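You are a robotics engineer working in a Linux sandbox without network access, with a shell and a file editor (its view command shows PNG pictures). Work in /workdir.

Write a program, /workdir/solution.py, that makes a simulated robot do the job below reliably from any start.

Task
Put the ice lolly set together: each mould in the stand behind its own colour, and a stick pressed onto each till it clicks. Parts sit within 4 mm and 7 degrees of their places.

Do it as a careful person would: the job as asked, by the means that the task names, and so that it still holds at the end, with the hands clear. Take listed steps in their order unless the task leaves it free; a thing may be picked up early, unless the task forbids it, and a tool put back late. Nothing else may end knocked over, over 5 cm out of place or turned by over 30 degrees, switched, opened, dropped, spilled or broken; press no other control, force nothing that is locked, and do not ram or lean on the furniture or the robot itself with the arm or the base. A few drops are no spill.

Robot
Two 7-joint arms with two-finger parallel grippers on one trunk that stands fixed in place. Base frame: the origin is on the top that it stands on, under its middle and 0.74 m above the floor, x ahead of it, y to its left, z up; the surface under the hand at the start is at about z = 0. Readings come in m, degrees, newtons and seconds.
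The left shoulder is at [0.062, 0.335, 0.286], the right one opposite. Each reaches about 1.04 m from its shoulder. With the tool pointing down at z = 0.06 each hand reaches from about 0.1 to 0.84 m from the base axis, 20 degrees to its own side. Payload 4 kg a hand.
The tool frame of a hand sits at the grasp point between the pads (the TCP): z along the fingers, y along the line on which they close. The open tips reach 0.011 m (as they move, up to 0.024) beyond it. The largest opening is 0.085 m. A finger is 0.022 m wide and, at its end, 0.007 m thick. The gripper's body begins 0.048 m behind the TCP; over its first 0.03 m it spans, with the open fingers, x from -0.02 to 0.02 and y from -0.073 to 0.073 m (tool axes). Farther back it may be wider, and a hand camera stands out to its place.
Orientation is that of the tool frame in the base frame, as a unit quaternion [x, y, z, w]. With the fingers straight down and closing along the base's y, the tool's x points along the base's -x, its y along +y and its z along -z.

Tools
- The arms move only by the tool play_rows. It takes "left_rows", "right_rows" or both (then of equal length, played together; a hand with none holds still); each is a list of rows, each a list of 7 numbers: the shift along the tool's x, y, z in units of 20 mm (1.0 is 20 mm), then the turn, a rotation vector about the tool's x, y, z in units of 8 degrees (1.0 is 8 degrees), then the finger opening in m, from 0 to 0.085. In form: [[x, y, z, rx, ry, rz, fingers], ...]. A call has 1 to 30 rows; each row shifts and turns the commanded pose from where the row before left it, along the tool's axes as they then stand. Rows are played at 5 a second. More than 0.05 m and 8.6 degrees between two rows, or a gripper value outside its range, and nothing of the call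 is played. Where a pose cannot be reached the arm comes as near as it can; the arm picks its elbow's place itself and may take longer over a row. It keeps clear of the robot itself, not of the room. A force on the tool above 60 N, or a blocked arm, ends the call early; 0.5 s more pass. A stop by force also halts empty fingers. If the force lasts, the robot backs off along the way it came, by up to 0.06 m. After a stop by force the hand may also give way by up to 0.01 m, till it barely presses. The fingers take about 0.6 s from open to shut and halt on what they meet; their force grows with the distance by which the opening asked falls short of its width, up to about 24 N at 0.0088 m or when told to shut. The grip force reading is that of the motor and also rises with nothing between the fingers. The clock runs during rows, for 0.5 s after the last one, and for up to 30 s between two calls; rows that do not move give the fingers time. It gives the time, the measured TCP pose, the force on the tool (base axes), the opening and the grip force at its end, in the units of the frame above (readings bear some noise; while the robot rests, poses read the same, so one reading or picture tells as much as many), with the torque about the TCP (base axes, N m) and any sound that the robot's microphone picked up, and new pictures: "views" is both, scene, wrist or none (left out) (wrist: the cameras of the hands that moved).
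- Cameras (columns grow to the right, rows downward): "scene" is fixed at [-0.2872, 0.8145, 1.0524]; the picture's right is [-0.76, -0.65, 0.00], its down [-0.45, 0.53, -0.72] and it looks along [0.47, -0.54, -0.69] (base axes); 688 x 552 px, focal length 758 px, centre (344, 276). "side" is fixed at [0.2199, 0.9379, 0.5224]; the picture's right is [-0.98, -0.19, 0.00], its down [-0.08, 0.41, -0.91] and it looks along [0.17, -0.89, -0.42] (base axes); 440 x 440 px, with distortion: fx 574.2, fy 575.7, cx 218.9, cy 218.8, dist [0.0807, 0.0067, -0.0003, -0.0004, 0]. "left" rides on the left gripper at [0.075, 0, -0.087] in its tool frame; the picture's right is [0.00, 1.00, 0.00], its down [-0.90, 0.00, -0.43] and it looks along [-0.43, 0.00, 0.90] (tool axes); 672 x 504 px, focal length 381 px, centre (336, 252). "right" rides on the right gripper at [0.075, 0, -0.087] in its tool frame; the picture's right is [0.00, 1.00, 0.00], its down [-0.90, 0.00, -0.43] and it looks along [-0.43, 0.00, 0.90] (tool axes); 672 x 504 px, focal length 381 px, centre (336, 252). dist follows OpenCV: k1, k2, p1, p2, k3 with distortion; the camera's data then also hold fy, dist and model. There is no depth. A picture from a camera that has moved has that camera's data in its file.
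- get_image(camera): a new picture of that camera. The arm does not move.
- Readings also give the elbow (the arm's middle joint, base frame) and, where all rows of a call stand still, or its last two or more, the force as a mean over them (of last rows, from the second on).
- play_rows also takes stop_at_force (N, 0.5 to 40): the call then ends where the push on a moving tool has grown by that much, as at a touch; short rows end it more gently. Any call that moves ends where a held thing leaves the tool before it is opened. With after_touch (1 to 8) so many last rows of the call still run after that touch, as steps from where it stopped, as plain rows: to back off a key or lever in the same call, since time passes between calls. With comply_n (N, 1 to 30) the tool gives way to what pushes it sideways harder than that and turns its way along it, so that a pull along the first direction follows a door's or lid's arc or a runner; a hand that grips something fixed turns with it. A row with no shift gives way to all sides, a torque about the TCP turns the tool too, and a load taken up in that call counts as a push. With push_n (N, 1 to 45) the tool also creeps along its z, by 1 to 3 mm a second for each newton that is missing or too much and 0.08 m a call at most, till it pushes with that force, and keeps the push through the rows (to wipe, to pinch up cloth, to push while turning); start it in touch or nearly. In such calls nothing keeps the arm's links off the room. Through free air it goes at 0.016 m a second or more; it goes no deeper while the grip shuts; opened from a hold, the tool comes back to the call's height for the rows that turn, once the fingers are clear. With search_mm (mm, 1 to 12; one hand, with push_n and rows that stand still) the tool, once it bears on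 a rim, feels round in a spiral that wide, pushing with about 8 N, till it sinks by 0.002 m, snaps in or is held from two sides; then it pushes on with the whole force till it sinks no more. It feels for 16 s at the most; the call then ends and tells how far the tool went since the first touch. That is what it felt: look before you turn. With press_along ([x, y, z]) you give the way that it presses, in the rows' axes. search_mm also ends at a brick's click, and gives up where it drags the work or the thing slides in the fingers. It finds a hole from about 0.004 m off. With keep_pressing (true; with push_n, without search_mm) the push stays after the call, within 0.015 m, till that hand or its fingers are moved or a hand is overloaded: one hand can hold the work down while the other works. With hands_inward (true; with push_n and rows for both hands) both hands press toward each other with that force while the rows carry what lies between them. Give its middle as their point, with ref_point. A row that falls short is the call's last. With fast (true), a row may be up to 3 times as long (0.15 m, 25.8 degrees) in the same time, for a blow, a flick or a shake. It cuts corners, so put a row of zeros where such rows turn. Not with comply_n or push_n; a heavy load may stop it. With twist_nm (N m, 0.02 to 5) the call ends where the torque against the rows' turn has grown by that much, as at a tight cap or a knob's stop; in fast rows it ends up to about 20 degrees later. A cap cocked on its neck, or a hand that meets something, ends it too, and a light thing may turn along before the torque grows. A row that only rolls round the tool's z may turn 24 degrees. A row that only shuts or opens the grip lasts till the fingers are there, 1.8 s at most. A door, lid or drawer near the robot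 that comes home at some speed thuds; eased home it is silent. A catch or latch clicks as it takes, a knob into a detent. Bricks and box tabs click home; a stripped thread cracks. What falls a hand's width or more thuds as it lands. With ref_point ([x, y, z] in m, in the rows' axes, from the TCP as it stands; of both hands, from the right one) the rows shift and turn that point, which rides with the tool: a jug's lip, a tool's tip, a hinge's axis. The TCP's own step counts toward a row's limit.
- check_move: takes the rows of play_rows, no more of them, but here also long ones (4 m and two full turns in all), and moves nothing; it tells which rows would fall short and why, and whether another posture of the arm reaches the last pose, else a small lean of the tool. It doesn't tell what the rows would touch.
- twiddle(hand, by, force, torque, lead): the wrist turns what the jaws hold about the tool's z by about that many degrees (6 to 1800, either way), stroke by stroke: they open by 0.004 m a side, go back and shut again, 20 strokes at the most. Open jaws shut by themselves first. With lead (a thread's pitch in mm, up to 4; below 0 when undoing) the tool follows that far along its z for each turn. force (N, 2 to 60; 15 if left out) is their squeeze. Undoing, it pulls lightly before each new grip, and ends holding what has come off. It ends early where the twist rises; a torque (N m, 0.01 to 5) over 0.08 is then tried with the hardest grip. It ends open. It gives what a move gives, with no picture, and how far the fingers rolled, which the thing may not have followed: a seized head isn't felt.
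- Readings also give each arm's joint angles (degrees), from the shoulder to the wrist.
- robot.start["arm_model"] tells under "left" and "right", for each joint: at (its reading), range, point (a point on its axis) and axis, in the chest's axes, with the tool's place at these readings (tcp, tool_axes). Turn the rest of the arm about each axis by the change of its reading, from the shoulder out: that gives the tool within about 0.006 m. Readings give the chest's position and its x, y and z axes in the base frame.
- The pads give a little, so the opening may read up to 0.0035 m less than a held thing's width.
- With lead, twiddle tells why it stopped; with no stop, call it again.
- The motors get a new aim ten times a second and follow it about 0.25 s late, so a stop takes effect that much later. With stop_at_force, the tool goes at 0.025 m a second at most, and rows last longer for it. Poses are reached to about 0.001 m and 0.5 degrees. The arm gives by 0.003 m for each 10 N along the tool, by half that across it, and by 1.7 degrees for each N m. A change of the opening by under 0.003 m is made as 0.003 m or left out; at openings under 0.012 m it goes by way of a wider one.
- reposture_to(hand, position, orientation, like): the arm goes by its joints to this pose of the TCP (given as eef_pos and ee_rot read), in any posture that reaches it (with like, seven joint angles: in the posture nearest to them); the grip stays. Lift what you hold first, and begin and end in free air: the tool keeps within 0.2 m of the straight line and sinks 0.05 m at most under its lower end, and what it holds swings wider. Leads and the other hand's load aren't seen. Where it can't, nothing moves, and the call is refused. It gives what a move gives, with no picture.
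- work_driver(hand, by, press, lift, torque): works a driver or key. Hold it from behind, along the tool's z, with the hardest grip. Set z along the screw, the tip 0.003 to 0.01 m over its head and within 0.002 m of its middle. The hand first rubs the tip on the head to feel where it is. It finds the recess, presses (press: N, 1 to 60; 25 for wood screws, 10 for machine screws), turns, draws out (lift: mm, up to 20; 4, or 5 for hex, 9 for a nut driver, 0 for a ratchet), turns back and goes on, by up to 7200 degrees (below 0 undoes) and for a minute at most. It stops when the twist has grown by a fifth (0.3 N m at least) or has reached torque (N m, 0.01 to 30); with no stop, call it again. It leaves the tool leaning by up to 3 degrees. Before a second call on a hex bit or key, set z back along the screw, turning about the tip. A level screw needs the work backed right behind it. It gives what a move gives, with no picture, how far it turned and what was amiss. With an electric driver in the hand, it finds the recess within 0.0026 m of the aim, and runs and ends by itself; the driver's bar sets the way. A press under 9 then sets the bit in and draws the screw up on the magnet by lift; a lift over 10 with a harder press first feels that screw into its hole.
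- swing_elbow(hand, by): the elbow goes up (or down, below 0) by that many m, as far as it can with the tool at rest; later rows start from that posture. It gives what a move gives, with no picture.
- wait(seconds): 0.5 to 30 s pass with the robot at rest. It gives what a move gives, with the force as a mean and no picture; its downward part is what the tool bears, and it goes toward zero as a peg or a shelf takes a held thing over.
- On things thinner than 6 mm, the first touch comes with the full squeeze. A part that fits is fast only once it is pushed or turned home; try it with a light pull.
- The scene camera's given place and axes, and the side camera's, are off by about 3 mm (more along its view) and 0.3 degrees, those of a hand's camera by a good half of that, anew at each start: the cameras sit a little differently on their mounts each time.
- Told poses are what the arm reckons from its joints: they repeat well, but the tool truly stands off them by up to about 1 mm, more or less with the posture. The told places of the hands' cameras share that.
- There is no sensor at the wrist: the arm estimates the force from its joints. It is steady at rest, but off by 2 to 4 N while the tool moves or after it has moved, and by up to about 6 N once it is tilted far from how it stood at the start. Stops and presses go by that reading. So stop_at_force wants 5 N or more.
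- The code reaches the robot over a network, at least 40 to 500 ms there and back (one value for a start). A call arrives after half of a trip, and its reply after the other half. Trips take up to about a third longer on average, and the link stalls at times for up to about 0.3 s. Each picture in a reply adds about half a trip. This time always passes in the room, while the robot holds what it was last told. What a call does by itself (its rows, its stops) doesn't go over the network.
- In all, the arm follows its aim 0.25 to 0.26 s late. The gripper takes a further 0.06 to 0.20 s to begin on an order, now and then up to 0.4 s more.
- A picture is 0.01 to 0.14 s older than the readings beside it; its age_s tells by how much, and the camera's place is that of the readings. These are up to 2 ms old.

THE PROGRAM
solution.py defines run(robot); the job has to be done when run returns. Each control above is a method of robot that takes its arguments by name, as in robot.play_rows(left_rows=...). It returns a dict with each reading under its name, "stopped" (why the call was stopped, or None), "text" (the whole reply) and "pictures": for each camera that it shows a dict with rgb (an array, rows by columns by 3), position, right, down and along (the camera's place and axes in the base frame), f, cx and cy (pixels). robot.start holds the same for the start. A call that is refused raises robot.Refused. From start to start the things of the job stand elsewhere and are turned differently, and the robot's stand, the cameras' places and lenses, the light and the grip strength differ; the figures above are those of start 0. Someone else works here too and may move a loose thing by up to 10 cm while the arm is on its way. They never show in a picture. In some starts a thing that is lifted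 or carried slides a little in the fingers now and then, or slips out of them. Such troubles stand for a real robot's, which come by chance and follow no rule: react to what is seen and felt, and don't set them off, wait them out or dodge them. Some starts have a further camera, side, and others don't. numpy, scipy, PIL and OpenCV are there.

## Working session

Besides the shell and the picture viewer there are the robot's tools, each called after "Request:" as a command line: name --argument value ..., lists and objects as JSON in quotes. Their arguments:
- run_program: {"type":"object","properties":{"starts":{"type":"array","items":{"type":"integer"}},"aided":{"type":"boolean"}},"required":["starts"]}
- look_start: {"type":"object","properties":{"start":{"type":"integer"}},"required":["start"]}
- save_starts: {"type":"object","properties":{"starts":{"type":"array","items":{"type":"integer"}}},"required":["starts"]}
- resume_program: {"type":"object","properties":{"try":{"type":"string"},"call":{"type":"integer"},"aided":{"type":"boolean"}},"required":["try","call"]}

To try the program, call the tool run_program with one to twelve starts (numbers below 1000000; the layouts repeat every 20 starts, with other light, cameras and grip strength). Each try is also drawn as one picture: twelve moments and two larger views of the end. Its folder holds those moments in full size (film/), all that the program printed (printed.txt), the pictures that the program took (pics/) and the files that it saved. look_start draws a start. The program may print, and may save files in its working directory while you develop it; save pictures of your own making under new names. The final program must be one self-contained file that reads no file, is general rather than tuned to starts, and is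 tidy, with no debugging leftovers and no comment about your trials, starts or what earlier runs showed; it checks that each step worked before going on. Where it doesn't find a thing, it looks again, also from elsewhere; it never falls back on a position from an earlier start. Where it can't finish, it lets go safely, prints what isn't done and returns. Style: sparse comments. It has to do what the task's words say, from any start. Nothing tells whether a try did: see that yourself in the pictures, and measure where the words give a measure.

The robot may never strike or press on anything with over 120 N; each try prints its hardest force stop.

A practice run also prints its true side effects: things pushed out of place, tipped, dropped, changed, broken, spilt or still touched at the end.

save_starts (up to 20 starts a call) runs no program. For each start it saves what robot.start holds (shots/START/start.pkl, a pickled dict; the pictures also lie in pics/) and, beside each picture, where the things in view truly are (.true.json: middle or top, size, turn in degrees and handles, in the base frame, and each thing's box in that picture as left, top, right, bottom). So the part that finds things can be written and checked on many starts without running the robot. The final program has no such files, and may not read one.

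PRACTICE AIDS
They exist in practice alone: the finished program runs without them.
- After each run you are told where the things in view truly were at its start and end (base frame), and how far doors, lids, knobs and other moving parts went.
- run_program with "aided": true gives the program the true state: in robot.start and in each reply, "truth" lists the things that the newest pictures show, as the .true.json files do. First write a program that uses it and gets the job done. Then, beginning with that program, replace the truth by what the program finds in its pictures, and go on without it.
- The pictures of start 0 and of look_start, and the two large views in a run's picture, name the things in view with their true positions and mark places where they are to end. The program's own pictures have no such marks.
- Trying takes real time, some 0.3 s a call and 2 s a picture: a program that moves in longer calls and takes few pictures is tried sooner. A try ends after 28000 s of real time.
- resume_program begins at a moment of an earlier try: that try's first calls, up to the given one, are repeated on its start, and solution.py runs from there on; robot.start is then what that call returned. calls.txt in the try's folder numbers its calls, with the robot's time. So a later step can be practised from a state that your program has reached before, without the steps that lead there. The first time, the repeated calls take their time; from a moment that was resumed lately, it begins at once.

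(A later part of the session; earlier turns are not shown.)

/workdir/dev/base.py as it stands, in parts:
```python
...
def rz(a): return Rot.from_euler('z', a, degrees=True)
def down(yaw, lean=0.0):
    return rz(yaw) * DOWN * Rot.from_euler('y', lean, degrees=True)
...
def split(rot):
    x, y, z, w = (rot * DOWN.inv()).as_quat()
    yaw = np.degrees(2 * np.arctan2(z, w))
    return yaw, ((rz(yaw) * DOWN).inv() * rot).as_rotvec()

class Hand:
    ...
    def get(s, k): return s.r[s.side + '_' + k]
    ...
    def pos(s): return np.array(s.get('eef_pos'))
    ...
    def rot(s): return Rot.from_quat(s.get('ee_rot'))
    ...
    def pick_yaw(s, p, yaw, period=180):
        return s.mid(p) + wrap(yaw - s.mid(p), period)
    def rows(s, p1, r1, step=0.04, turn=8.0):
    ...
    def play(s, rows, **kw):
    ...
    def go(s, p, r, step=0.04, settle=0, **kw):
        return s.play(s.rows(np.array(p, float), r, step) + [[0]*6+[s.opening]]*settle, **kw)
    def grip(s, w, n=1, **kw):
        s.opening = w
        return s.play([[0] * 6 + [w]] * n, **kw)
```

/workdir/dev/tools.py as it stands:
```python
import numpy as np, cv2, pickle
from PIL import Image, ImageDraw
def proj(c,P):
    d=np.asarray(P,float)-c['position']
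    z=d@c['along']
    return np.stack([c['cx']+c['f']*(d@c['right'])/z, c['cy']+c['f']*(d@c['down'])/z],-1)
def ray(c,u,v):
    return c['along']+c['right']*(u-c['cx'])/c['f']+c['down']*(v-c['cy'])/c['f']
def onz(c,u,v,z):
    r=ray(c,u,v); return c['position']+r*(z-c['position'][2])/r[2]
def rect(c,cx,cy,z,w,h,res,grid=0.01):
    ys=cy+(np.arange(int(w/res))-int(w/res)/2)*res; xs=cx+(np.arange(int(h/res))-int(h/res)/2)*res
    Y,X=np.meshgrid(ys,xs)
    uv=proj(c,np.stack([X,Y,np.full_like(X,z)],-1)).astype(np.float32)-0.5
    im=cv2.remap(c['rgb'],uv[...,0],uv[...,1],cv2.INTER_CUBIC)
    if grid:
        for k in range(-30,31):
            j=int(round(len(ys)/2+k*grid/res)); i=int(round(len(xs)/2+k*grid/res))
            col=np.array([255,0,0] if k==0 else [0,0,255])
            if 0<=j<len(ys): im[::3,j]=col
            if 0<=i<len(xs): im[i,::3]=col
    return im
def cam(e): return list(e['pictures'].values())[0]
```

```bash
cd /workdir; sed -e "s/{'stopped in.*//" -e 's/the force on the tool changed.*got//' runs/003_start4/printed.txt | cut -c1-230 | grep -v -E '^[0-9.]+ (down|over|open|lifted|mouth)' | sed -e "s/'size[^]]*]//" | head -75
```

```text
6.7 survey [0.3701 0.2704 0.3394] -179.9 F [1.5, 0.6, 0.2] w 0.0853 0.1 [-41   4 -54  98   3  80 -14]  
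13.1 survey [ 0.3705 -0.2702  0.3402] -179.9 F [1.9, 2.4, -1.7] w 0.0853 0.2 [ 17   1   6  99   0  80 -10]  
18.3 hover red [0.3402 0.3725 0.1358] -168.2 F [1.2, -0.4, 1.1] w 0.0503 0.1 [-44  18 -42 129  19  39 -24]  
21.9 gripped [0.3397 0.3735 0.0931] -168.1 F [-0.3, -0.2, 0.2] w 0.0272 34.6 [-36  24 -35 132  28  30 -32]  
[{'name': 'red lolly mould', 'centre': [0.291, 0.131, 0.111], , 'yaw': -90.0, 'tilt': 0, 'foot_top_z': [0.067, 0.155]}]
32.7 in [0.2894 0.132  0.0981] -179.9 F [-0.1, 0.0, 2.1] w 0.0272 35.0 [  7  28 -44 129  34  35 -76] stopped in row 13 (left hand):  
[{'name': 'red lolly mould', 'centre': [0.289, 0.131, 0.057], , 'yaw': -90.0, 'tilt': 0, 'foot_top_z': [0.013, 0.101]}]
39.1 hover yellow [0.2535 0.249  0.1357] -201.0 F [2.3, 0.7, 0.7] w 0.05 0.2 [-23   9 -50 140  12  35 -15]  
42.7 gripped [0.2538 0.2488 0.093 ] -201.0 F [1.2, -0.6, 0.1] w 0.0272 35.1 [-10  18 -39 144  27  24 -32]  
[{'name': 'yellow lolly mould', 'centre': [0.29, 0.077, 0.111], , 'yaw': -90.0, 'tilt': 0, 'foot_top_z': [0.067, 0.155]}]
53.3 in [0.2896 0.0775 0.0979] -179.9 F [0.3, 0.6, 0.4] w 0.0272 35.4 [ 22  28 -35 122  27  37 -76] stopped in row 13 (left hand):  
[{'name': 'yellow lolly mould', 'centre': [0.29, 0.078, 0.057], , 'yaw': -90.0, 'tilt': 0, 'foot_top_z': [0.013, 0.101]}]
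63.9 hover green [0.2309 0.3504 0.1357] -180.0 F [1.0, 0.2, 1.7] w 0.05 0.1 [-109  -10  -88  145  -18   37   36]  
67.9 gripped [0.231  0.3504 0.1357] -180.0 F [1.0, -0.1, 1.7] w 0.0 27.8 [-109  -10  -88  145  -18   37   36]  
[{'name': 'green lolly mould', 'centre': [0.23, 0.35, 0.052], , 'yaw': -90.0, 'tilt': 0, 'foot_top_z': [0.008, 0.096]}]
78.5 in [0.2898 0.0234 0.0898] -180.0 F [2.5, 1.1, 1.5] w 0.0 28.0 [-82 -58 -97 115 -62  72  10]  
[{'name': 'green lolly mould', 'centre': [0.23, 0.35, 0.052], , 'yaw': -90.0, 'tilt': 0, 'foot_top_z': [0.008, 0.096]}]
85.3 hover purple [0.3507 0.2601 0.1354] -180.1 F [0.8, -2.2, 0.5] w 0.0503 0.1 [-113  -39  -96  126  -46   59   44]  
89.4 gripped [0.3499 0.2597 0.0928] -180.1 F [0.3, -1.6, 0.4] w 0.0272 35.3 [-118  -42 -103  129  -54   54   50]  
[{'name': 'purple lolly mould', 'centre': [0.29, -0.031, 0.111], , 'yaw': -90.0, 'tilt': 0, 'foot_top_z': [0.067, 0.156]}]
100.2 in [ 0.2892 -0.0305  0.0979] -179.9 F [1.3, 0.8, 1.1] w 0.0272 34.8 [-80 -60 -98 106 -62  76   0] stopped in row 13 (left hand):  
[{'name': 'purple lolly mould', 'centre': [0.289, -0.031, 0.057], , 'yaw': -90.0, 'tilt': 0, 'foot_top_z': [0.013, 0.101]}]
111.9 hover stick [ 0.2199 -0.2095  0.1498] -89.9 F [0.5, 0.1, -1.5] w 0.0323 0.1 [ 33   1  -4 141   0  38  53]  
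[[0.22, -0.21, 0.063], [0.267, -0.21, 0.063], [0.313, -0.21, 0.063], [0.36, -0.21, 0.063]]
117.8 gripped [ 0.2211 -0.2095  0.1022] -89.8 F [2.1, 1.0, -0.4] w 0.0119 34.6 [ -9  18 -55 145  33  28  16]  
128.6 near [0.2907 0.1306 0.1518] -179.9 F [1.5, 0.2, -1.0] w 0.0119 35.0 [ -87  -49 -118   84  -44   73  -27]  
131.3 touch [0.2906 0.1315 0.1358] -179.9 F [2.1, -1.1, -0.8] w 0.0119 34.9 [ -87  -50 -119   85  -45   71  -26] stopped in row 8 (right hand):  
133.5 push 10 [0.2908 0.1316 0.1306] -180.0 F [0.4, -1.9, 5.7] w 0.0119 34.5 [ -87  -51 -119   86  -46   71  -26]  {'heard': 'snap'}
135.2 push 20 [0.2913 0.1317 0.1301] -180.0 F [-0.7, -3.9, 19.8] w 0.0119 34.9 [ -87  -51 -119   85  -46   71  -26]  
136.9 push 30 [0.2923 0.1323 0.1301] -180.0 F [-2.4, -5.9, 30.5] w 0.0119 34.6 [ -87  -51 -119   85  -46   71  -26]  
138.7 push 40 [0.293  0.1323 0.1268] -180.1 F [-1.9, -5.5, 40.7] w 0.0119 34.6 [ -87  -51 -119   86  -46   70  -26]  
[([0.29, 0.133, 0.092], -90.0, 0), ([0.268, -0.21, 0.063], 0.0, 0), ([0.314, -0.21, 0.063], 0.0, 0), ([0.361, -0.21, 0.063], 0.0, 0)]
147.9 hover stick [ 0.2659 -0.2105  0.1498] -90.0 F [2.3, 0.8, -0.4] w 0.0326 0.0 [ -99  -13 -116  134  -17   42   85]  
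[[0.29, 0.133, 0.092], [0.268, -0.21, 0.063], [0.314, -0.21, 0.063], [0.361, -0.21, 0.063]]
151.7 gripped [ 0.2679 -0.2093  0.1024] -90.0 F [2.9, 0.6, 0.2] w 0.0119 34.9 [-112  -21 -126  139  -32   33  102]  
162.5 near [0.2898 0.0782 0.1519] -180.2 F [1.4, 0.8, -2.2] w 0.0119 35.0 [ -86  -44 -118   94  -42   68  -22]  
165.2 touch [0.2906 0.0777 0.1374] -180.2 F [1.1, 0.9, 0.3] w 0.0119 34.9 [ -86  -46 -118   95  -44   66  -21] stopped in row 8 (right hand):  
167.3 push 10 [0.2915 0.0782 0.1364] -180.5 F [3.5, -0.8, 10.1] w 0.0119 35.0 [ -86  -46 -118   96  -44   66  -21]  
169.0 push 20 [0.2914 0.0782 0.1306] -180.3 F [0.3, -2.2, 19.8] w 0.0119 34.6 [ -87  -46 -118   96  -44   66  -20]  {'heard': 'snap'}
170.8 push 30 [0.2919 0.0783 0.1304] -180.5 F [0.1, -3.6, 29.5] w 0.0119 34.8 [ -86  -46 -118   96  -44   66  -20]  
172.5 push 40 [0.2931 0.0788 0.1268] -180.3 F [-0.3, -5.0, 40.7] w 0.0119 34.8 [ -86  -47 -118   96  -45   65  -20]  
[([0.29, 0.134, 0.092], -90.0, 0), ([0.29, 0.08, 0.092], -90.0, 0), ([0.314, -0.21, 0.063], 0.0, 0), ([0.361, -0.21, 0.063], 0.0, 0)]
181.4 hover stick [ 0.3132 -0.2107  0.1502] -90.2 F [0.6, 0.7, 0.0] w 0.0326 0.0 [-112  -18 -123  128  -21   45   93]  
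[[0.29, 0.134, 0.092], [0.29, 0.08, 0.092], [0.314, -0.21, 0.063], [0.361, -0.21, 0.063]]
185.3 gripped [ 0.3127 -0.2103  0.1021] -90.1 F [1.4, -0.8, -0.8] w 0.0119 35.1 [-120  -24 -130  132  -32   36  104]  
195.9 near [0.2895 0.0246 0.1519] -180.1 F [3.6, 0.6, -1.1] w 0.0119 34.7 [ -85  -40 -115  103  -40   64  -16]  
199.2 touch [0.2898 0.0251 0.12  ] -180.1 F [1.9, -0.7, -1.1] w 0.0119 34.9 [ -87  -43 -118  106  -44   60  -13]  
201.3 push 10 [0.2901 0.0255 0.1011] -180.1 F [0.6, -0.9, 7.4] w 0.0119 35.0 [ -88  -45 -119  106  -46   58  -12]  
203.1 push 20 [0.2904 0.0259 0.1011] -180.1 F [-0.4, -2.3, 18.9] w 0.0119 34.9 [ -88  -45 -119  106  -46   58  -12]  
204.8 push 30 [0.2912 0.0266 0.1008] -180.2 F [-1.6, -3.7, 29.6] w 0.0119 34.8 [ -88  -45 -119  106  -47   58  -11]  
206.5 push 40 [0.2935 0.0268 0.0977] -180.2 F [-0.1, -3.3, 38.7] w 0.0119 34.1 [ -88  -45 -119  106  -47   58  -11]  
[([0.291, 0.134, 0.092], -90.0, 0), ([0.29, 0.08, 0.092], -90.0, 2), ([0.29, 0.011, 0.057], -91.0, 27), ([0.361, -0.21, 0.063], 0.0, 0)]
215.5 hover stick [ 0.36   -0.2108  0.1496] -90.0 F [2.6, 1.7, 0.1] w 0.0326 0.0 [-122  -22 -128  121  -24   48   98]  
[[0.291, 0.134, 0.092], [0.29, 0.08, 0.092], [0.29, 0.011, 0.057], [0.361, -0.21, 0.063]]
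219.3 gripped [ 0.3597 -0.2095  0.1023] -90.0 F [2.2, 1.2, -0.3] w 0.0119 34.8 [-127  -28 -133  125  -32   40  106]  
230.0 near [ 0.2899 -0.03    0.152 ] -180.5 F [1.9, 0.7, -1.0] w 0.0119 35.0 [ -86  -35 -114  111  -38   59  -11]  
232.6 touch [ 0.2906 -0.0297  0.137 ] -179.8 F [1.6, 1.9, 0.0] w 0.0119 35.1 [ -87  -36 -116  112  -40   57   -9] stopped in row 7 (right hand):  
234.7 push 10 [ 0.2906 -0.03    0.1366] -179.8 F [1.2, 1.2, 9.7] w 0.0119 34.8 [ -87  -37 -116  112  -40   57   -9]  
236.4 push 20 [ 0.2915 -0.0289  0.1363] -179.8 F [0.3, 0.3, 20.6] w 0.0119 34.8 [ -88  -37 -116  112  -40   58   -9]  
238.2 push 30 [ 0.292  -0.0284  0.1361] -179.8 F [-0.7, -0.3, 31.9] w 0.0119 35.0 [ -88  -37 -116  112  -40   58   -9]  
239.9 push 40 [ 0.2927 -0.0288  0.1321] -179.8 F [-0.5, -2.2, 41.1] w 0.0119 34.5 [ -88  -38 -116  112  -40   57   -9]  
[([0.291, 0.134, 0.092], -90.0, 0), ([0.291, 0.079, 0.092], -90.0, 1), ([0.304, 0.026, 0.056], -111.0, 40), ([0.291, -0.028, 0.096], -90.0, 1)]
```

View /workdir/runs/003_start4/film.png

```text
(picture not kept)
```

```bash
cd /workdir; cat >> dev/tools.py <<'E'
def montage(ims, cols=3, name='m0.png', scale=1.0):
    h,w=ims[0].shape[:2]; rows=(len(ims)+cols-1)//cols
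    W=np.zeros((rows*h,cols*w,3),np.uint8)
    for i,im in enumerate(ims): W[(i//cols)*h:(i//cols)*h+im.shape[0],(i%cols)*w:(i%cols)*w+im.shape[1]]=im
    if scale!=1: W=cv2.resize(W,None,fx=scale,fy=scale,interpolation=cv2.INTER_AREA if scale<1 else cv2.INTER_CUBIC)
    Image.fromarray(W).save(name)
E
python3 -c "
from dev.tools import *
L=pickle.load(open('runs/003_start4/log.pkl','rb'))
C={}
for e in L: C.setdefault(e[0],cam(e[2]))
montage([C[k]['rgb'] for k in 'survey hover_yellow around_yellow over_yellow mouth_yellow placed_yellow hover_s1 over_s1 near_s1'.split()],scale=0.9)
"
```

```text
(no output)
```

View /workdir/m0.png

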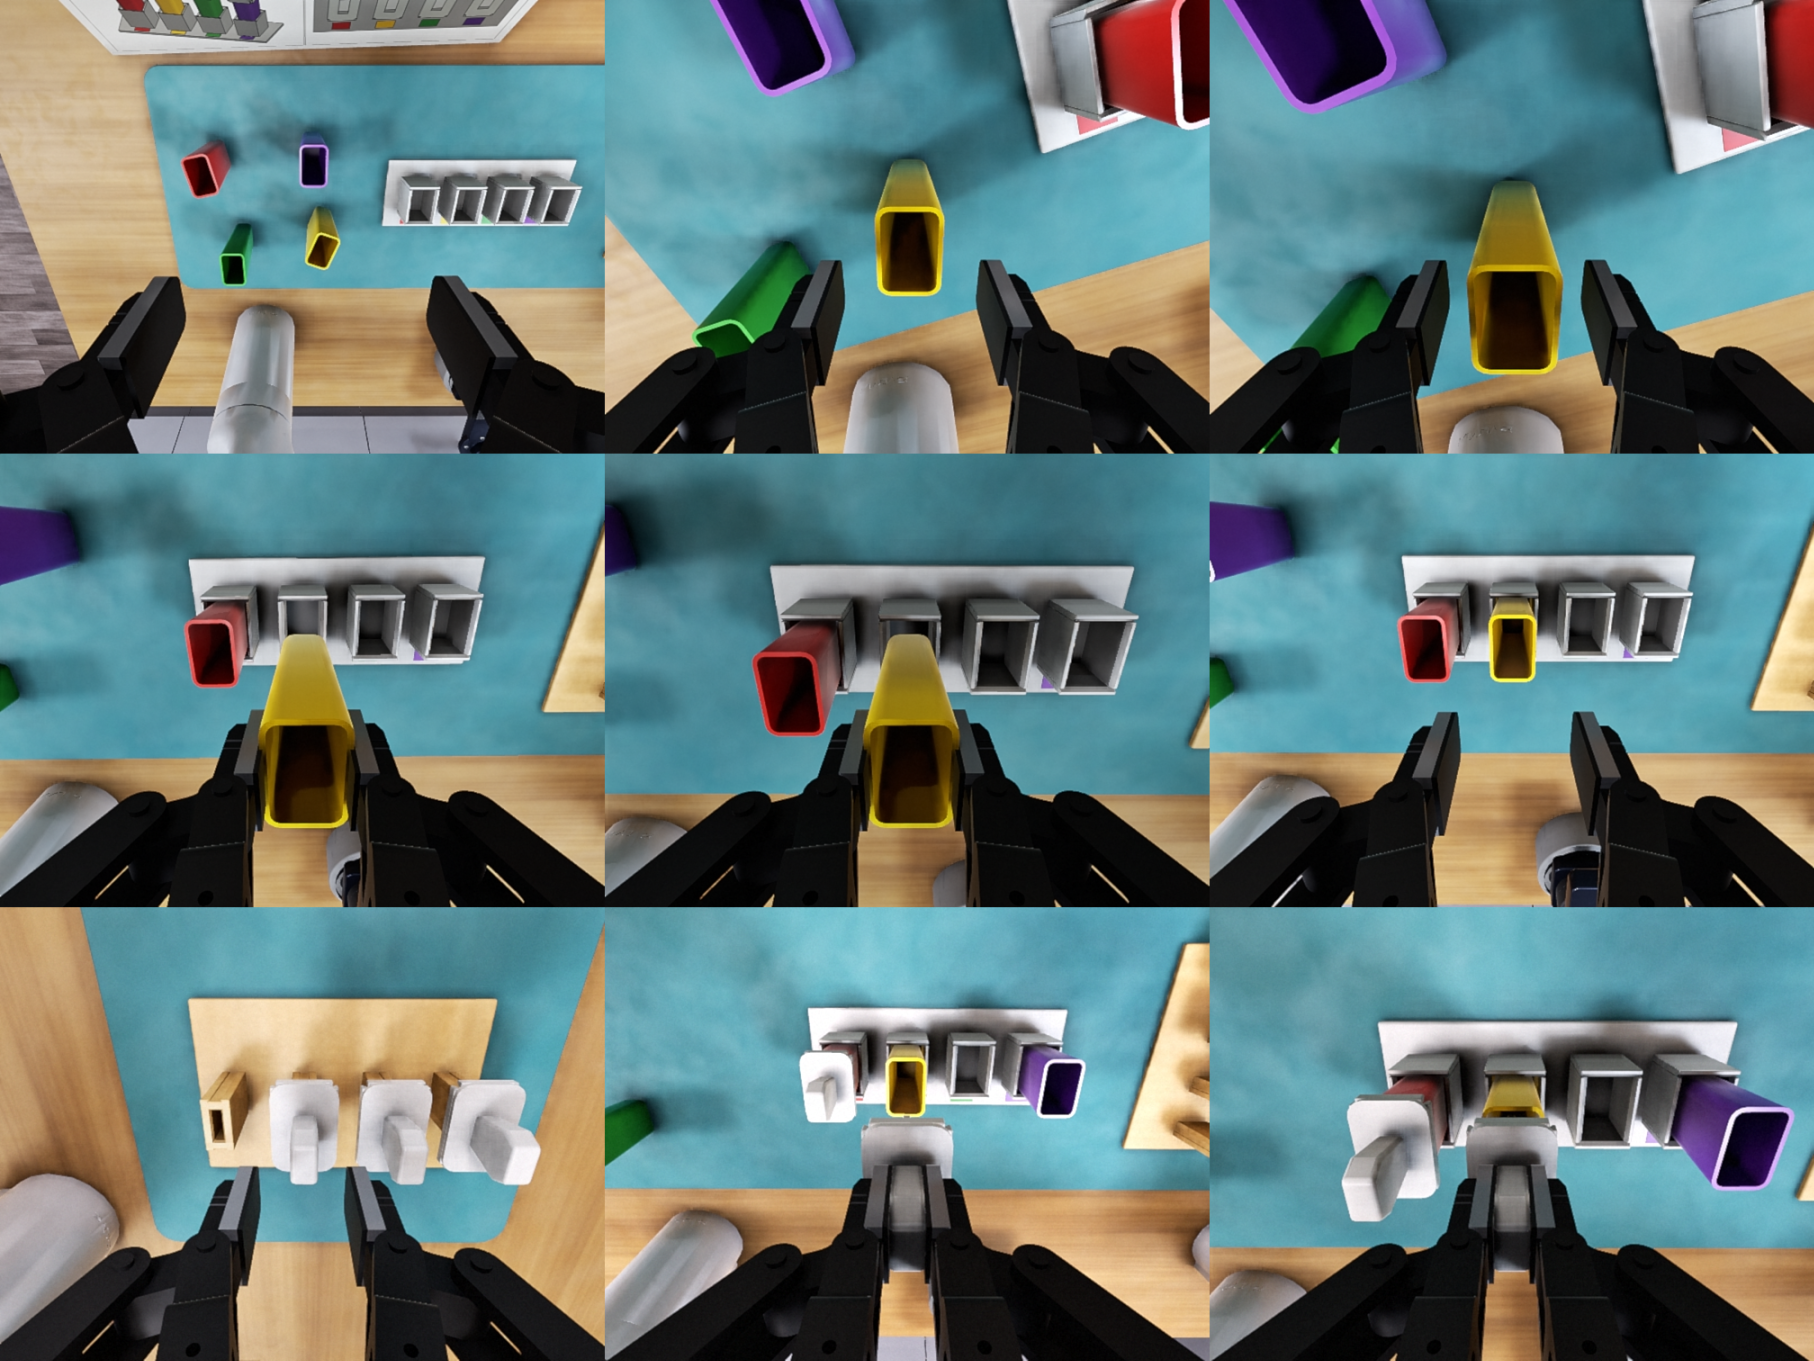

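```bash
cd /workdir; cat > dev/exlib.py <<'E'
STD = ('eef_pos','ee_rot','force','ft_torque','width','finger_force','joint angles','elbow')
log = []
def say(h, name):
    r = h.r
    extra = {k: v for k, v in r.items() if not k.endswith(STD) and not k.startswith(('chest','stopped')) and k not in ('text','truth','pictures','stopped','clock') and 'allow' not in k}
    print(f"{r['clock']:.1f} {name}", h.pos, round(split(h.rot)[0],1), 'F', h.get('force'), 'w', h.get('width'), np.round(h.get('joint angles')).astype(int), (r['stopped'] or '')[:60], extra or '')
def shot(h, name, camera=None):
    g = h.robot.get_image(camera=camera or h.side)
    log.append((name, camera or h.side, g, {k: v for k, v in h.r.items() if k != 'pictures'}))
    return g['truth']
def find(T, name): return [t for t in T if name in t['name']]
def run(robot):
    try: main(robot)
    finally: pickle.dump(log, open('log.pkl', 'wb'))
E
cat > dev/ex3.py <<'E'
def main(robot):
    st = {'r': robot.start}
    L, R = Hand(robot, 'left', st), Hand(robot, 'right', st)
    for h, y in ((L, 0.27), (R, -0.27)):
        h.go([h.pos[0] - 0.03, h.pos[1], 0.34], h.rot)
        h.go([0.37, y, 0.34], down(180), settle=1)
    print(robot.check_move(left_rows=L.rows(np.array([0.2,0.35,0.09]), down(180))))
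    print(robot.check_move(left_rows=L.rows(np.array([0.3,0.35,0.09]), down(180)))['text'])
    T = shot(L, 'survey'); TR = shot(R, 'survey')
    K = sorted(find(TR, 'lolly stick'), key=lambda t: t['centre'][0])[-1]
    p = np.array(K['centre']) * [1, 1, 0]; r = down(R.pick_yaw(p, K['yaw'] + 90))
    R.opening = 0.032
    R.go(p + [0, 0, 0.15], r); R.go(p + [0, 0, 0.112], r, step=0.015, settle=1); R.grip(0.0)
    R.go(p + [0, 0, 0.3], r, step=0.02)
    R.go([0.33,-0.1,0.27], down(-90, 85), settle=1); say(R, 'flat')
    print(R.rot.as_matrix().round(2))
    L.go([0.33,0.10,0.33], down(-90, 20), settle=1); say(L,'look')
    L.go([0.33,0.05,0.33], down(-90, 10), settle=1); say(L,'look')
    print(find(shot(L, 'side0'), 'lolly stick'))
    shot(R, 'own')
    R.play([[0,0,0,0,0,1,0.0]]*11+[[0]*7]); say(R, 'rolled')
    print(find(shot(L, 'side90'), 'lolly stick'))
    R.play([[0,0,0,0,0,-1,0.0]]*11+[[0]*7])
    L.go([0.37, 0.27, 0.34], down(180))
    R.go([0.33,-0.08,0.25], down(-90), settle=1)
    R.grip(0.05); say(R, 'dropped'); robot.wait(seconds=1)
    R.go([0.37, -0.15, 0.34], down(180), settle=1); print(find(shot(R, 'dropped_s'), 'lolly stick'))
    R.go([0.37, -0.35, 0.34], down(180), settle=1)
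    M = find(T, 'red')[0]
    p = np.array(M['centre']) * [1, 1, 0]; r = down(L.pick_yaw(p, M['yaw'] + 90))
    L.opening = 0.05
    L.go(p + [0, 0, 0.15], r); L.go(p + [0, 0, 0.093], r, step=0.015, settle=1); L.grip(0.0)
    L.go(p + [0, 0, 0.3], r, step=0.02)
    L.go([0.33,0.14,0.27], down(90, 85), settle=1); say(L, 'flat')
    R.go([0.33,-0.03,0.35], down(90, 10), settle=1); say(R,'look')
    print(find(shot(R, 'mside0'), 'red'))
    L.play([[0,0,0,0,0,1,0.0]]*11+[[0]*7]); say(L, 'rolled')
    print(find(shot(R, 'mside90'), 'red'))
    L.play([[0,0,0,0,0,-1,0.0]]*11+[[0]*7])
    R.go([0.37, -0.35, 0.34], down(180), settle=1)
    L.go([0.39,0.17,0.205], down(180), settle=1)
    L.grip(0.05); say(L, 'dropped'); robot.wait(seconds=1)
    L.go([0.37, 0.2, 0.34], down(180), settle=1); print(find(shot(L, 'dropped_m'), 'red'))
    for w in (0.085, 0.06, 0.045, 0.03, 0.015, 0.0):
        L.grip(w); R.grip(w); say(L, 'w'); shot(L, f'fing{w}'); shot(R, f'fing{w}')
E
cat dev/base.py dev/exlib.py dev/ex3.py > solution.py
```

```text
(no output)
```

Request:
run_program --starts '[4]' --aided true

```text
start 4: the program ran to its end; ended at 111 s after 67 calls; force stops 0; side effects: none; picture: runs/004_start4/film.png
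truly, at the start (base frame, m): lolly stand middle [0.29, 0.05, 0.031], turned -90.0 degrees; red lolly mould middle [0.34, 0.373, 0.052], turned -78.0 degrees; yellow lolly mould middle [0.254, 0.249, 0.052], turned -111.0 degrees; green lolly mould middle [0.23, 0.35, 0.052], turned -90.0 degrees; purple lolly mould middle [0.35, 0.26, 0.052], turned -90.0 degrees; lolly stick middle [0.22, -0.21, 0.063], turned 0.0 degrees; lolly stick middle [0.267, -0.21, 0.063], turned 0.0 degrees; lolly stick middle [0.313, -0.21, 0.063], turned 0.0 degrees; lolly stick middle [0.36, -0.21, 0.063], turned 0.0 degrees; lolly set leaflet middle [0.552, 0.271, 0.133], turned -88.0 degrees; stick rest middle [0.29, -0.21, 0.039], turned -90.0 degrees; teal prep board middle [0.29, 0.05, 0.004], turned -90.0 degrees
truly, at the end (base frame, m): lolly stand middle [0.29, 0.05, 0.031], turned -90.0 degrees; red lolly mould middle [0.302, 0.21, 0.021], turned 90.0 degrees; yellow lolly mould middle [0.253, 0.249, 0.052], turned -109.0 degrees; green lolly mould middle [0.23, 0.35, 0.052], turned -90.0 degrees; purple lolly mould middle [0.349, 0.275, 0.052], turned -130.0 degrees; lolly stick middle [0.22, -0.21, 0.063], turned 0.0 degrees; lolly stick middle [0.267, -0.21, 0.063], turned 0.0 degrees; lolly stick middle [0.313, -0.21, 0.063], turned 0.0 degrees; lolly stick middle [0.188, -0.146, 0.028], turned -94.0 degrees; teal prep board middle [0.29, 0.05, 0.004], turned -90.0 degrees; lolly set leaflet middle [0.552, 0.271, 0.133], turned -88.0 degrees; stick rest middle [0.29, -0.21, 0.039], turned -90.0 degrees
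05, 0.098], 'yaw': 0.0, 'tilt': 0, 'foot_top_z': [0.014, 0.112]}, {'name': 'lolly stick', 'centre': [0.313, -0.21, 0.063], 'size': [0.035, 0.05, 0.098], 'yaw': 0.0, 'tilt': 0, 'foot_top_z': [0.014, 0.112]}, {'name': 'lolly stick', 'centre': [0.331, -0.052, 0.264], 'size': [0.035, 0.05, 0.098], 'yaw': -66.0, 'tilt': 85, 'foot_top_z': [0.241, 0.287]}]
46.9 dropped [ 0.3304 -0.0798  0.2505] -89.8 F [2.8, 1.8, -0.6] w 0.05 [ 44  12   1 104   0  64  48]  {'heard': 'thud'}
[{'name': 'lolly stick', 'centre': [0.22, -0.21, 0.063], 'size': [0.035, 0.05, 0.098], 'yaw': 0.0, 'tilt': 0, 'foot_top_z': [0.014, 0.112]}, {'name': 'lolly stick', 'centre': [0.267, -0.21, 0.063], 'size': [0.035, 0.05, 0.098], 'yaw': 0.0, 'tilt': 0, 'foot_top_z': [0.014, 0.112]}, {'name': 'lolly stick', 'centre': [0.313, -0.21, 0.063], 'size': [0.035, 0.05, 0.098], 'yaw': 0.0, 'tilt': 0, 'foot_top_z': [0.014, 0.112]}, {'name': 'lolly stick', 'centre': [0.188, -0.146, 0.028], 'size': [0.035, 0.05, 0.098], 'yaw': -94.0, 'tilt': 107, 'foot_top_z': [-0.003, 0.06]}]
70.2 flat [0.3304 0.14   0.2701] -270.0 F [-0.7, -0.8, 1.0] w 0.0272 [-70  88 -88 134   6  26  86]  
73.9 look [ 0.3313 -0.0297  0.35  ] 89.8 F [2.5, 0.0, -1.3] w 0.05 [  60   18   10   77    3   92 -140]  
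[{'name': 'red lolly mould', 'centre': [0.331, 0.099, 0.266], 'size': [0.028, 0.043, 0.088], 'yaw': 180.0, 'tilt': 85, 'foot_top_z': [0.24, 0.291]}]
77.4 rolled [0.3307 0.1405 0.2698] 2.2 F [0.0, 0.1, 0.5] w 0.0272 [ -68  104 -103  134   43   35  133]  
[{'name': 'red lolly mould', 'centre': [0.333, 0.099, 0.266], 'size': [0.028, 0.043, 0.088], 'yaw': 113.0, 'tilt': 85, 'foot_top_z': [0.247, 0.285]}]
87.6 dropped [0.3424 0.1467 0.2581] -253.1 F [1.0, -0.7, 1.8] w 0.05 [-75  66 -91 145   8   5  68]  {'heard': 'thud'}
[{'name': 'red lolly mould', 'centre': [0.302, 0.21, 0.021], 'size': [0.028, 0.043, 0.088], 'yaw': 90.0, 'tilt': 88, 'foot_top_z': [0.005, 0.036]}]
93.7 w [0.3439 0.1479 0.2603] -251.7 F [0.9, -1.0, 1.4] w 0.0847 [-75  64 -94 145  21   6  52]  
97.1 w [0.3442 0.148  0.2603] -251.7 F [0.8, -0.8, 1.5] w 0.0598 [-75  65 -93 145  21   6  52]  
100.3 w [0.3442 0.1479 0.2604] -251.8 F [1.3, -0.7, 1.3] w 0.0449 [-75  64 -94 145  21   6  52]  
103.6 w [0.3441 0.148  0.2603] -251.7 F [1.2, -1.1, 1.3] w 0.0299 [-75  65 -93 145  21   6  52]  
106.8 w [0.3441 0.148  0.2602] -251.7 F [1.3, -1.0, 1.4] w 0.015 [-75  65 -93 145  21   6  52]  
110.2 w [0.3441 0.148  0.2602] -251.7 F [1.1, -0.9, 1.3] w 0.0 [-75  65 -93 145  21   6  52]
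```

```bash
cd /workdir; head -2 runs/004_start4/printed.txt | cut -c1-900; grep -v '^\[{' runs/004_start4/printed.txt | sed -n 3,12p | cut -c1-200; python3 -c "
from dev.tools import *
L=pickle.load(open('runs/004_start4/log.pkl','rb'))
C={}
for e in L: C.setdefault(e[0],cam(e[2]))
montage([C[k]['rgb'] for k in 'side0 side90 dropped_s mside0 mside90 dropped_m'.split()],scale=0.9)
"
```

```text
{'stopped': None, 'text': 'left hand would fall short: row 7, 8 (row 7: joint 4 at its end (1 is at the shoulder); short by 0.02 m and 0.0 degrees; no clear posture reaches the last pose from here; it does with the tool turned by [-11.0, 11.0, 0.0] degrees about the base axes)', 'left hand would fall short': 'row 7, 8 (row 7: joint 4 at its end (1 is at the shoulder); short by 0.02 m and 0.0 degrees; no clear posture reaches the last pose from here; it does with the tool turned by [-11.0, 11.0, 0.0] degrees about the base axes)', 'truth': [{'name': 'lolly stand', 'centre': [0.29, 0.05, 0.031], 'size': [0.23, 0.09, 0.046], 'yaw': -90.0, 'tilt': 0, 'foot_top_z': [0.008, 0.054]}, {'name': 'red lolly mould', 'centre': [0.34, 0.373, 0.052], 'size': [0.028, 0.043, 0.088], 'yaw': -78.0, 'tilt': 0, 'foot_top_z': [0.008, 0.096]}, {'name': 'yellow lolly mould', 'centre': [0.254, 0.249, 0.052], 'si
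every row is in reach
26.6 flat [ 0.3307 -0.1002  0.268 ] -89.8 F [1.8, 0.3, -4.1] w 0.0119 [-26  41 -13 138 -73  77 175]  
[[-0.    1.   -0.  ]
 [ 0.09  0.    1.  ]
 [ 1.    0.   -0.09]]
30.2 look [0.3295 0.0998 0.3298] -90.2 F [-1.2, 1.9, 0.9] w 0.0853 [  23   22  -42   84   23   98 -156]  
31.6 look [0.3304 0.0506 0.3305] -89.9 F [0.2, 1.0, -0.2] w 0.0853 [  22   21  -42   82   19   91 -155]  
35.5 rolled [ 0.3308 -0.1007  0.2681] -177.8 F [0.7, -0.5, -3.5] w 0.0119 [-20  40  -5 138 -73  82  89]  
46.9 dropped [ 0.3304 -0.0798  0.2505] -89.8 F [2.8, 1.8, -0.6] w 0.05 [ 44  12   1 104   0  64  48]  {'heard': 'thud'}
70.2 flat [0.3304 0.14   0.2701] -270.0 F [-0.7, -0.8, 1.0] w 0.0272 [-70  88 -88 134   6  26  86]  
73.9 look [ 0.3313 -0.0297  0.35  ] 89.8 F [2.5, 0.0, -1.3] w 0.05 [  60   18   10   77    3   92 -140]  
```

View /workdir/m0.png

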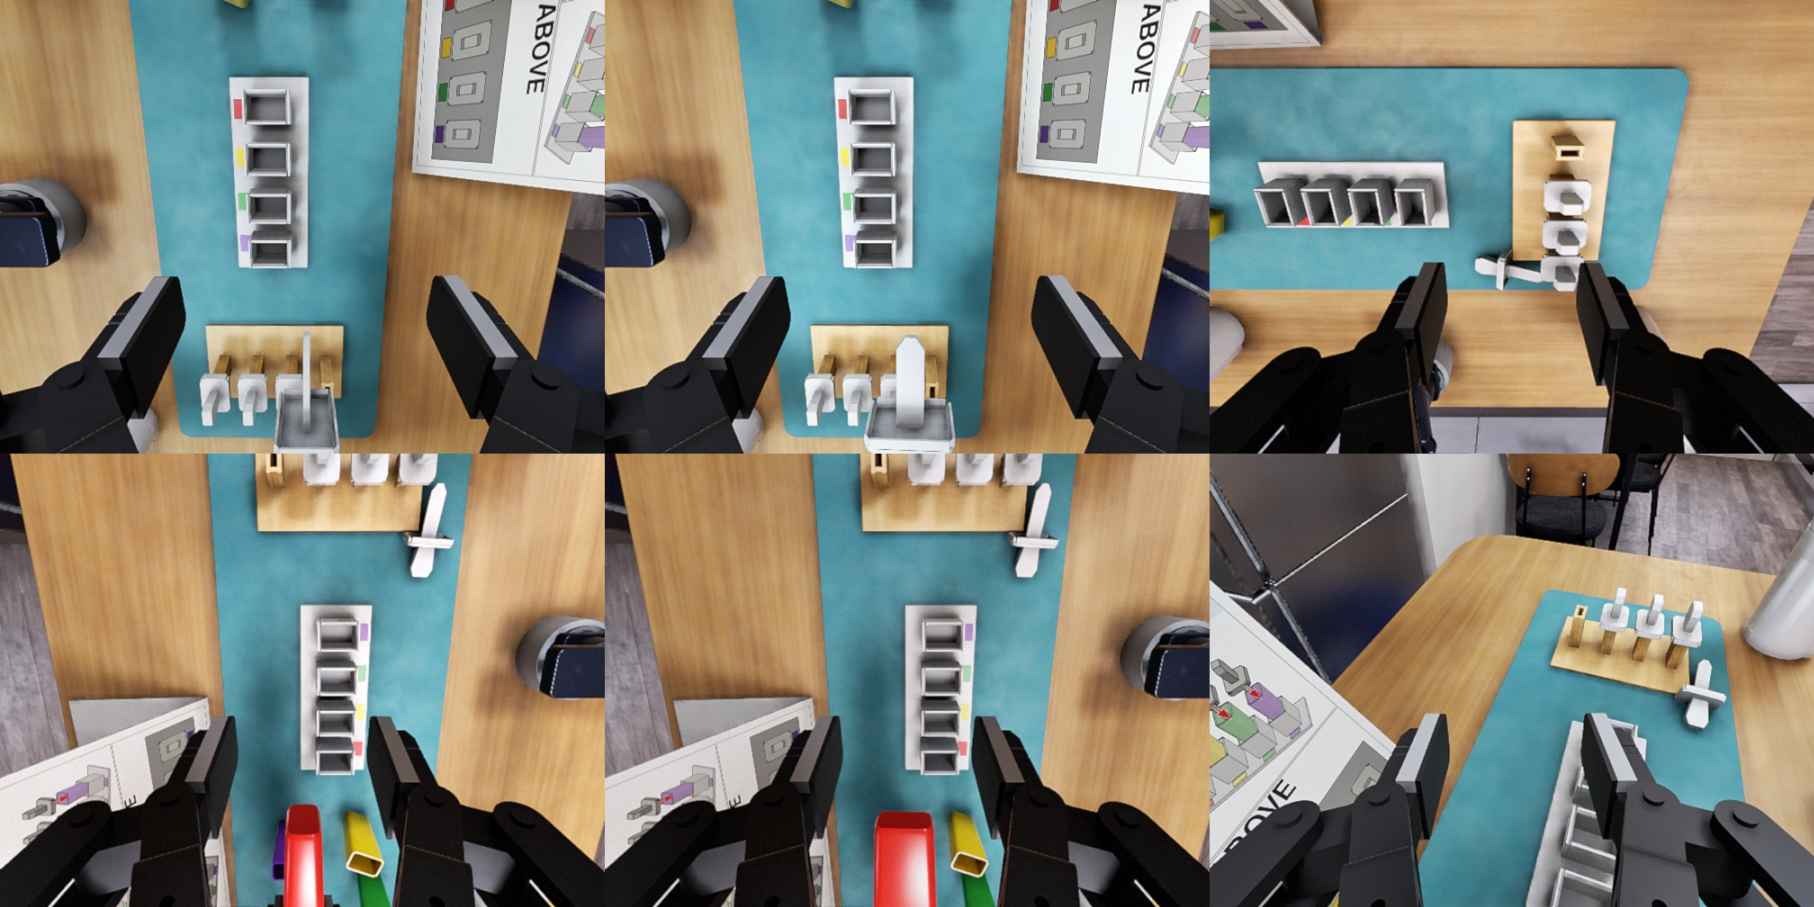

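```bash
cd /workdir; cat > dev/ex4.py <<'E'
def main(robot):
    st = {'r': robot.start}
    L, R = Hand(robot, 'left', st), Hand(robot, 'right', st)
    def P(t): return np.array(t['centre']) * [1, 1, 0]
    def brief(ts): return [(t['centre'], t['yaw'], t['tilt']) for t in ts]
    def wdist(h, p, r): return np.linalg.norm(p - 0.3095 * r.as_matrix()[:, 2] - [*h.shoulder, 0.286])
    def lean_for(h, p, yaw):
        for a in (0, 5, -5, 10, -10, 15, -15, 20, -20, 25, -25, 30, -30, 35, -35):
            if wdist(h, p, down(yaw, a)) > 0.27: return a
    def held(h, name):
        ts = find(h.r['truth'], name)
        t = min(ts, key=lambda t: np.linalg.norm(np.array(t['centre']) - h.pos))
        return (h.rot.inv().apply(np.array(t['centre']) - h.pos) * 1000).round(0), t['tilt']
    for h, y in ((L, 0.27), (R, -0.27)):
        h.go([h.pos[0] - 0.03, h.pos[1], 0.34], h.rot)
        h.go([0.39, y, 0.34], down(180), settle=1)
    T = shot(L, 'survey'); TR = shot(R, 'survey')
    R.go([0.36, -0.38, 0.34], down(180))
    S = find(T, 'stand')[0]
    def socket(S, k): return P(S) + rz(S['yaw']).apply([(k - 1.5) * 0.0544, 0, 0])
    done = []
    for k, c in enumerate(['red', 'yellow', 'green', 'purple']):
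        M = find(T, c)[0]
        for i in range(4):
            p = P(M); yaw = L.pick_yaw(p, M['yaw'] + 90); a = lean_for(L, p + [0, 0, 0.09], yaw)
            r = down(yaw, a)
            L.opening = 0.05
            L.go(p + [0, 0, 0.21], r); L.go(p + [0, 0, 0.135], r, settle=1)
            M2 = find(shot(L, 'hover_' + c), c)
            if M2 and np.allclose(M2[0]['centre'], M['centre'], atol=0.002):
                L.go(p + [0, 0, 0.093], r, step=0.015, settle=1)
                M2 = find(L.r['truth'], c)
                if M2 and np.allclose(M2[0]['centre'], M['centre'], atol=0.002): break
                print('LATE')
            print('EVENT MOVED', c, L.r['clock'], brief([M]), brief(M2))
            L.go(p + [0, 0, 0.21], r); L.go([0.39, 0.27, 0.34], down(180)); T = shot(L, 'survey'); M = find(T, c)[0]
        L.grip(0.0); h0 = held(L, c)
        def lost(h, name, tag):
            h1 = held(h, name)
            if np.abs(h1[0] - h0[0]).max() > 1.5 or abs(h1[1] - h0[1]) > 1 or h.r['stopped']:
                print('EVENT SLIP', name, tag, h0, h1); say(h, tag)
            if h.get('width') < 0.005 or np.linalg.norm(h1[0]) > 90:
                robot.wait(seconds=1); shot(h, 'lost'); print('EVENT LOST', brief(find(shot(h, 'lost', 'scene'), name)))
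                h.grip(0.085); h.go([0.39, h.pos[1], 0.34], down(180)); shot(h, 'lost_survey')
                return True
        L.go(p + [0, 0, 0.205], r, step=0.025)
        if lost(L, c, 'lift'): continue
        q = socket(S, k); r = down(L.pick_yaw(q, S['yaw'] + 90), a)
        L.go(q + [0, 0, 0.205], r, settle=1)
        if lost(L, c, 'carry'): continue
        S2 = find(shot(L, 'over_' + c), 'stand')
        if S2 and not np.allclose(S2[0]['centre'], S['centre'], atol=0.003): print('EVENT STAND MOVED', brief([S]), brief(S2))
        S = S2[0] if S2 else S
        q = socket(S, k); r = down(L.pick_yaw(q, S['yaw'] + 90), a)
        L.go(q + [0, 0, 0.205], r)
        L.go(q + [0, 0, 0.152], r, step=0.02, settle=1)
        if lost(L, c, 'mouth'): continue
        shot(L, 'mouth_' + c)
        L.go(q + [0, 0, 0.085], r, step=0.005, stop_at_force=6); say(L, f'in lean {a}')
        L.grip(0.042)
        L.go(q + [0, 0, 0.21], r); done.append(k)
    shot(L, 'placed')
    L.go([0.36, 0.42, 0.34], down(180))
    TR = shot(R, 'survey2')
    for k in done:
        for i in range(4):
            K = max([t for t in find(TR, 'lolly stick') if abs(t['centre'][2] - 0.063) < 0.003], key=lambda t: t['centre'][0])
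            p = P(K); yaw = R.pick_yaw(p, K['yaw'] + 90); a = lean_for(R, p + [0, 0, 0.1], yaw)
            r = down(yaw, a)
            R.opening = 0.032
            R.go(p + [0, 0, 0.24], r); R.go(p + [0, 0, 0.15], r, settle=1)
            K2 = [t for t in find(shot(R, f'hover_s{k}'), 'lolly stick') if np.allclose(t['centre'], K['centre'], atol=0.002)]
            if K2: break
            print('EVENT STICK MOVED', R.r['clock'], brief([K]), brief(find(R.r['truth'], 'stick')))
            R.go(p + [0, 0, 0.24], r); R.go([0.39, -0.27, 0.34], down(180)); TR = shot(R, 'survey2')
        R.go(p + [0, 0, 0.102], r, step=0.015, settle=1)
        R.grip(0.0); h0 = held(R, 'lolly stick')
        TR = [t for t in TR if t is not K]
        R.go(p + [0, 0, 0.245], r, step=0.02)
        if lost(R, 'lolly stick', 'lift'): continue
        q = socket(S, k); r = down(R.pick_yaw(q, S['yaw'] + 90), a)
        R.go(q + [0, 0, 0.245], r, settle=1)
        if lost(R, 'lolly stick', 'carry'): continue
        S2 = find(shot(R, f'over_s{k}'), 'stand')
        if S2 and not np.allclose(S2[0]['centre'], S['centre'], atol=0.003): print('EVENT STAND MOVED', brief([S]), brief(S2))
        S = S2[0] if S2 else S
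        q = socket(S, k); r = down(R.pick_yaw(q, S['yaw'] + 90), a)
        R.go(q + [0, 0, 0.245], r)
        R.go(q + [0, 0, 0.152], r, step=0.015, settle=1)
        if lost(R, 'lolly stick', 'near'): continue
        R.go(q + [0, 0, 0.12], r, step=0.003, stop_at_force=6); say(R, f'touch lean {a}')
        if 'heard' not in R.r:
            R.play([[0]*6+[0.0]]*5, push_n=30, search_mm=3, press_along=list(map(float, R.rot.inv().apply([0, 0, -1])))); say(R, 'search')
        R.grip(0.03)
        R.go(q + [0, 0, 0.245], r)
    shot(R, 'end')
E
cat dev/base.py dev/exlib.py dev/ex4.py > solution.py
```

```text
(no output)
```

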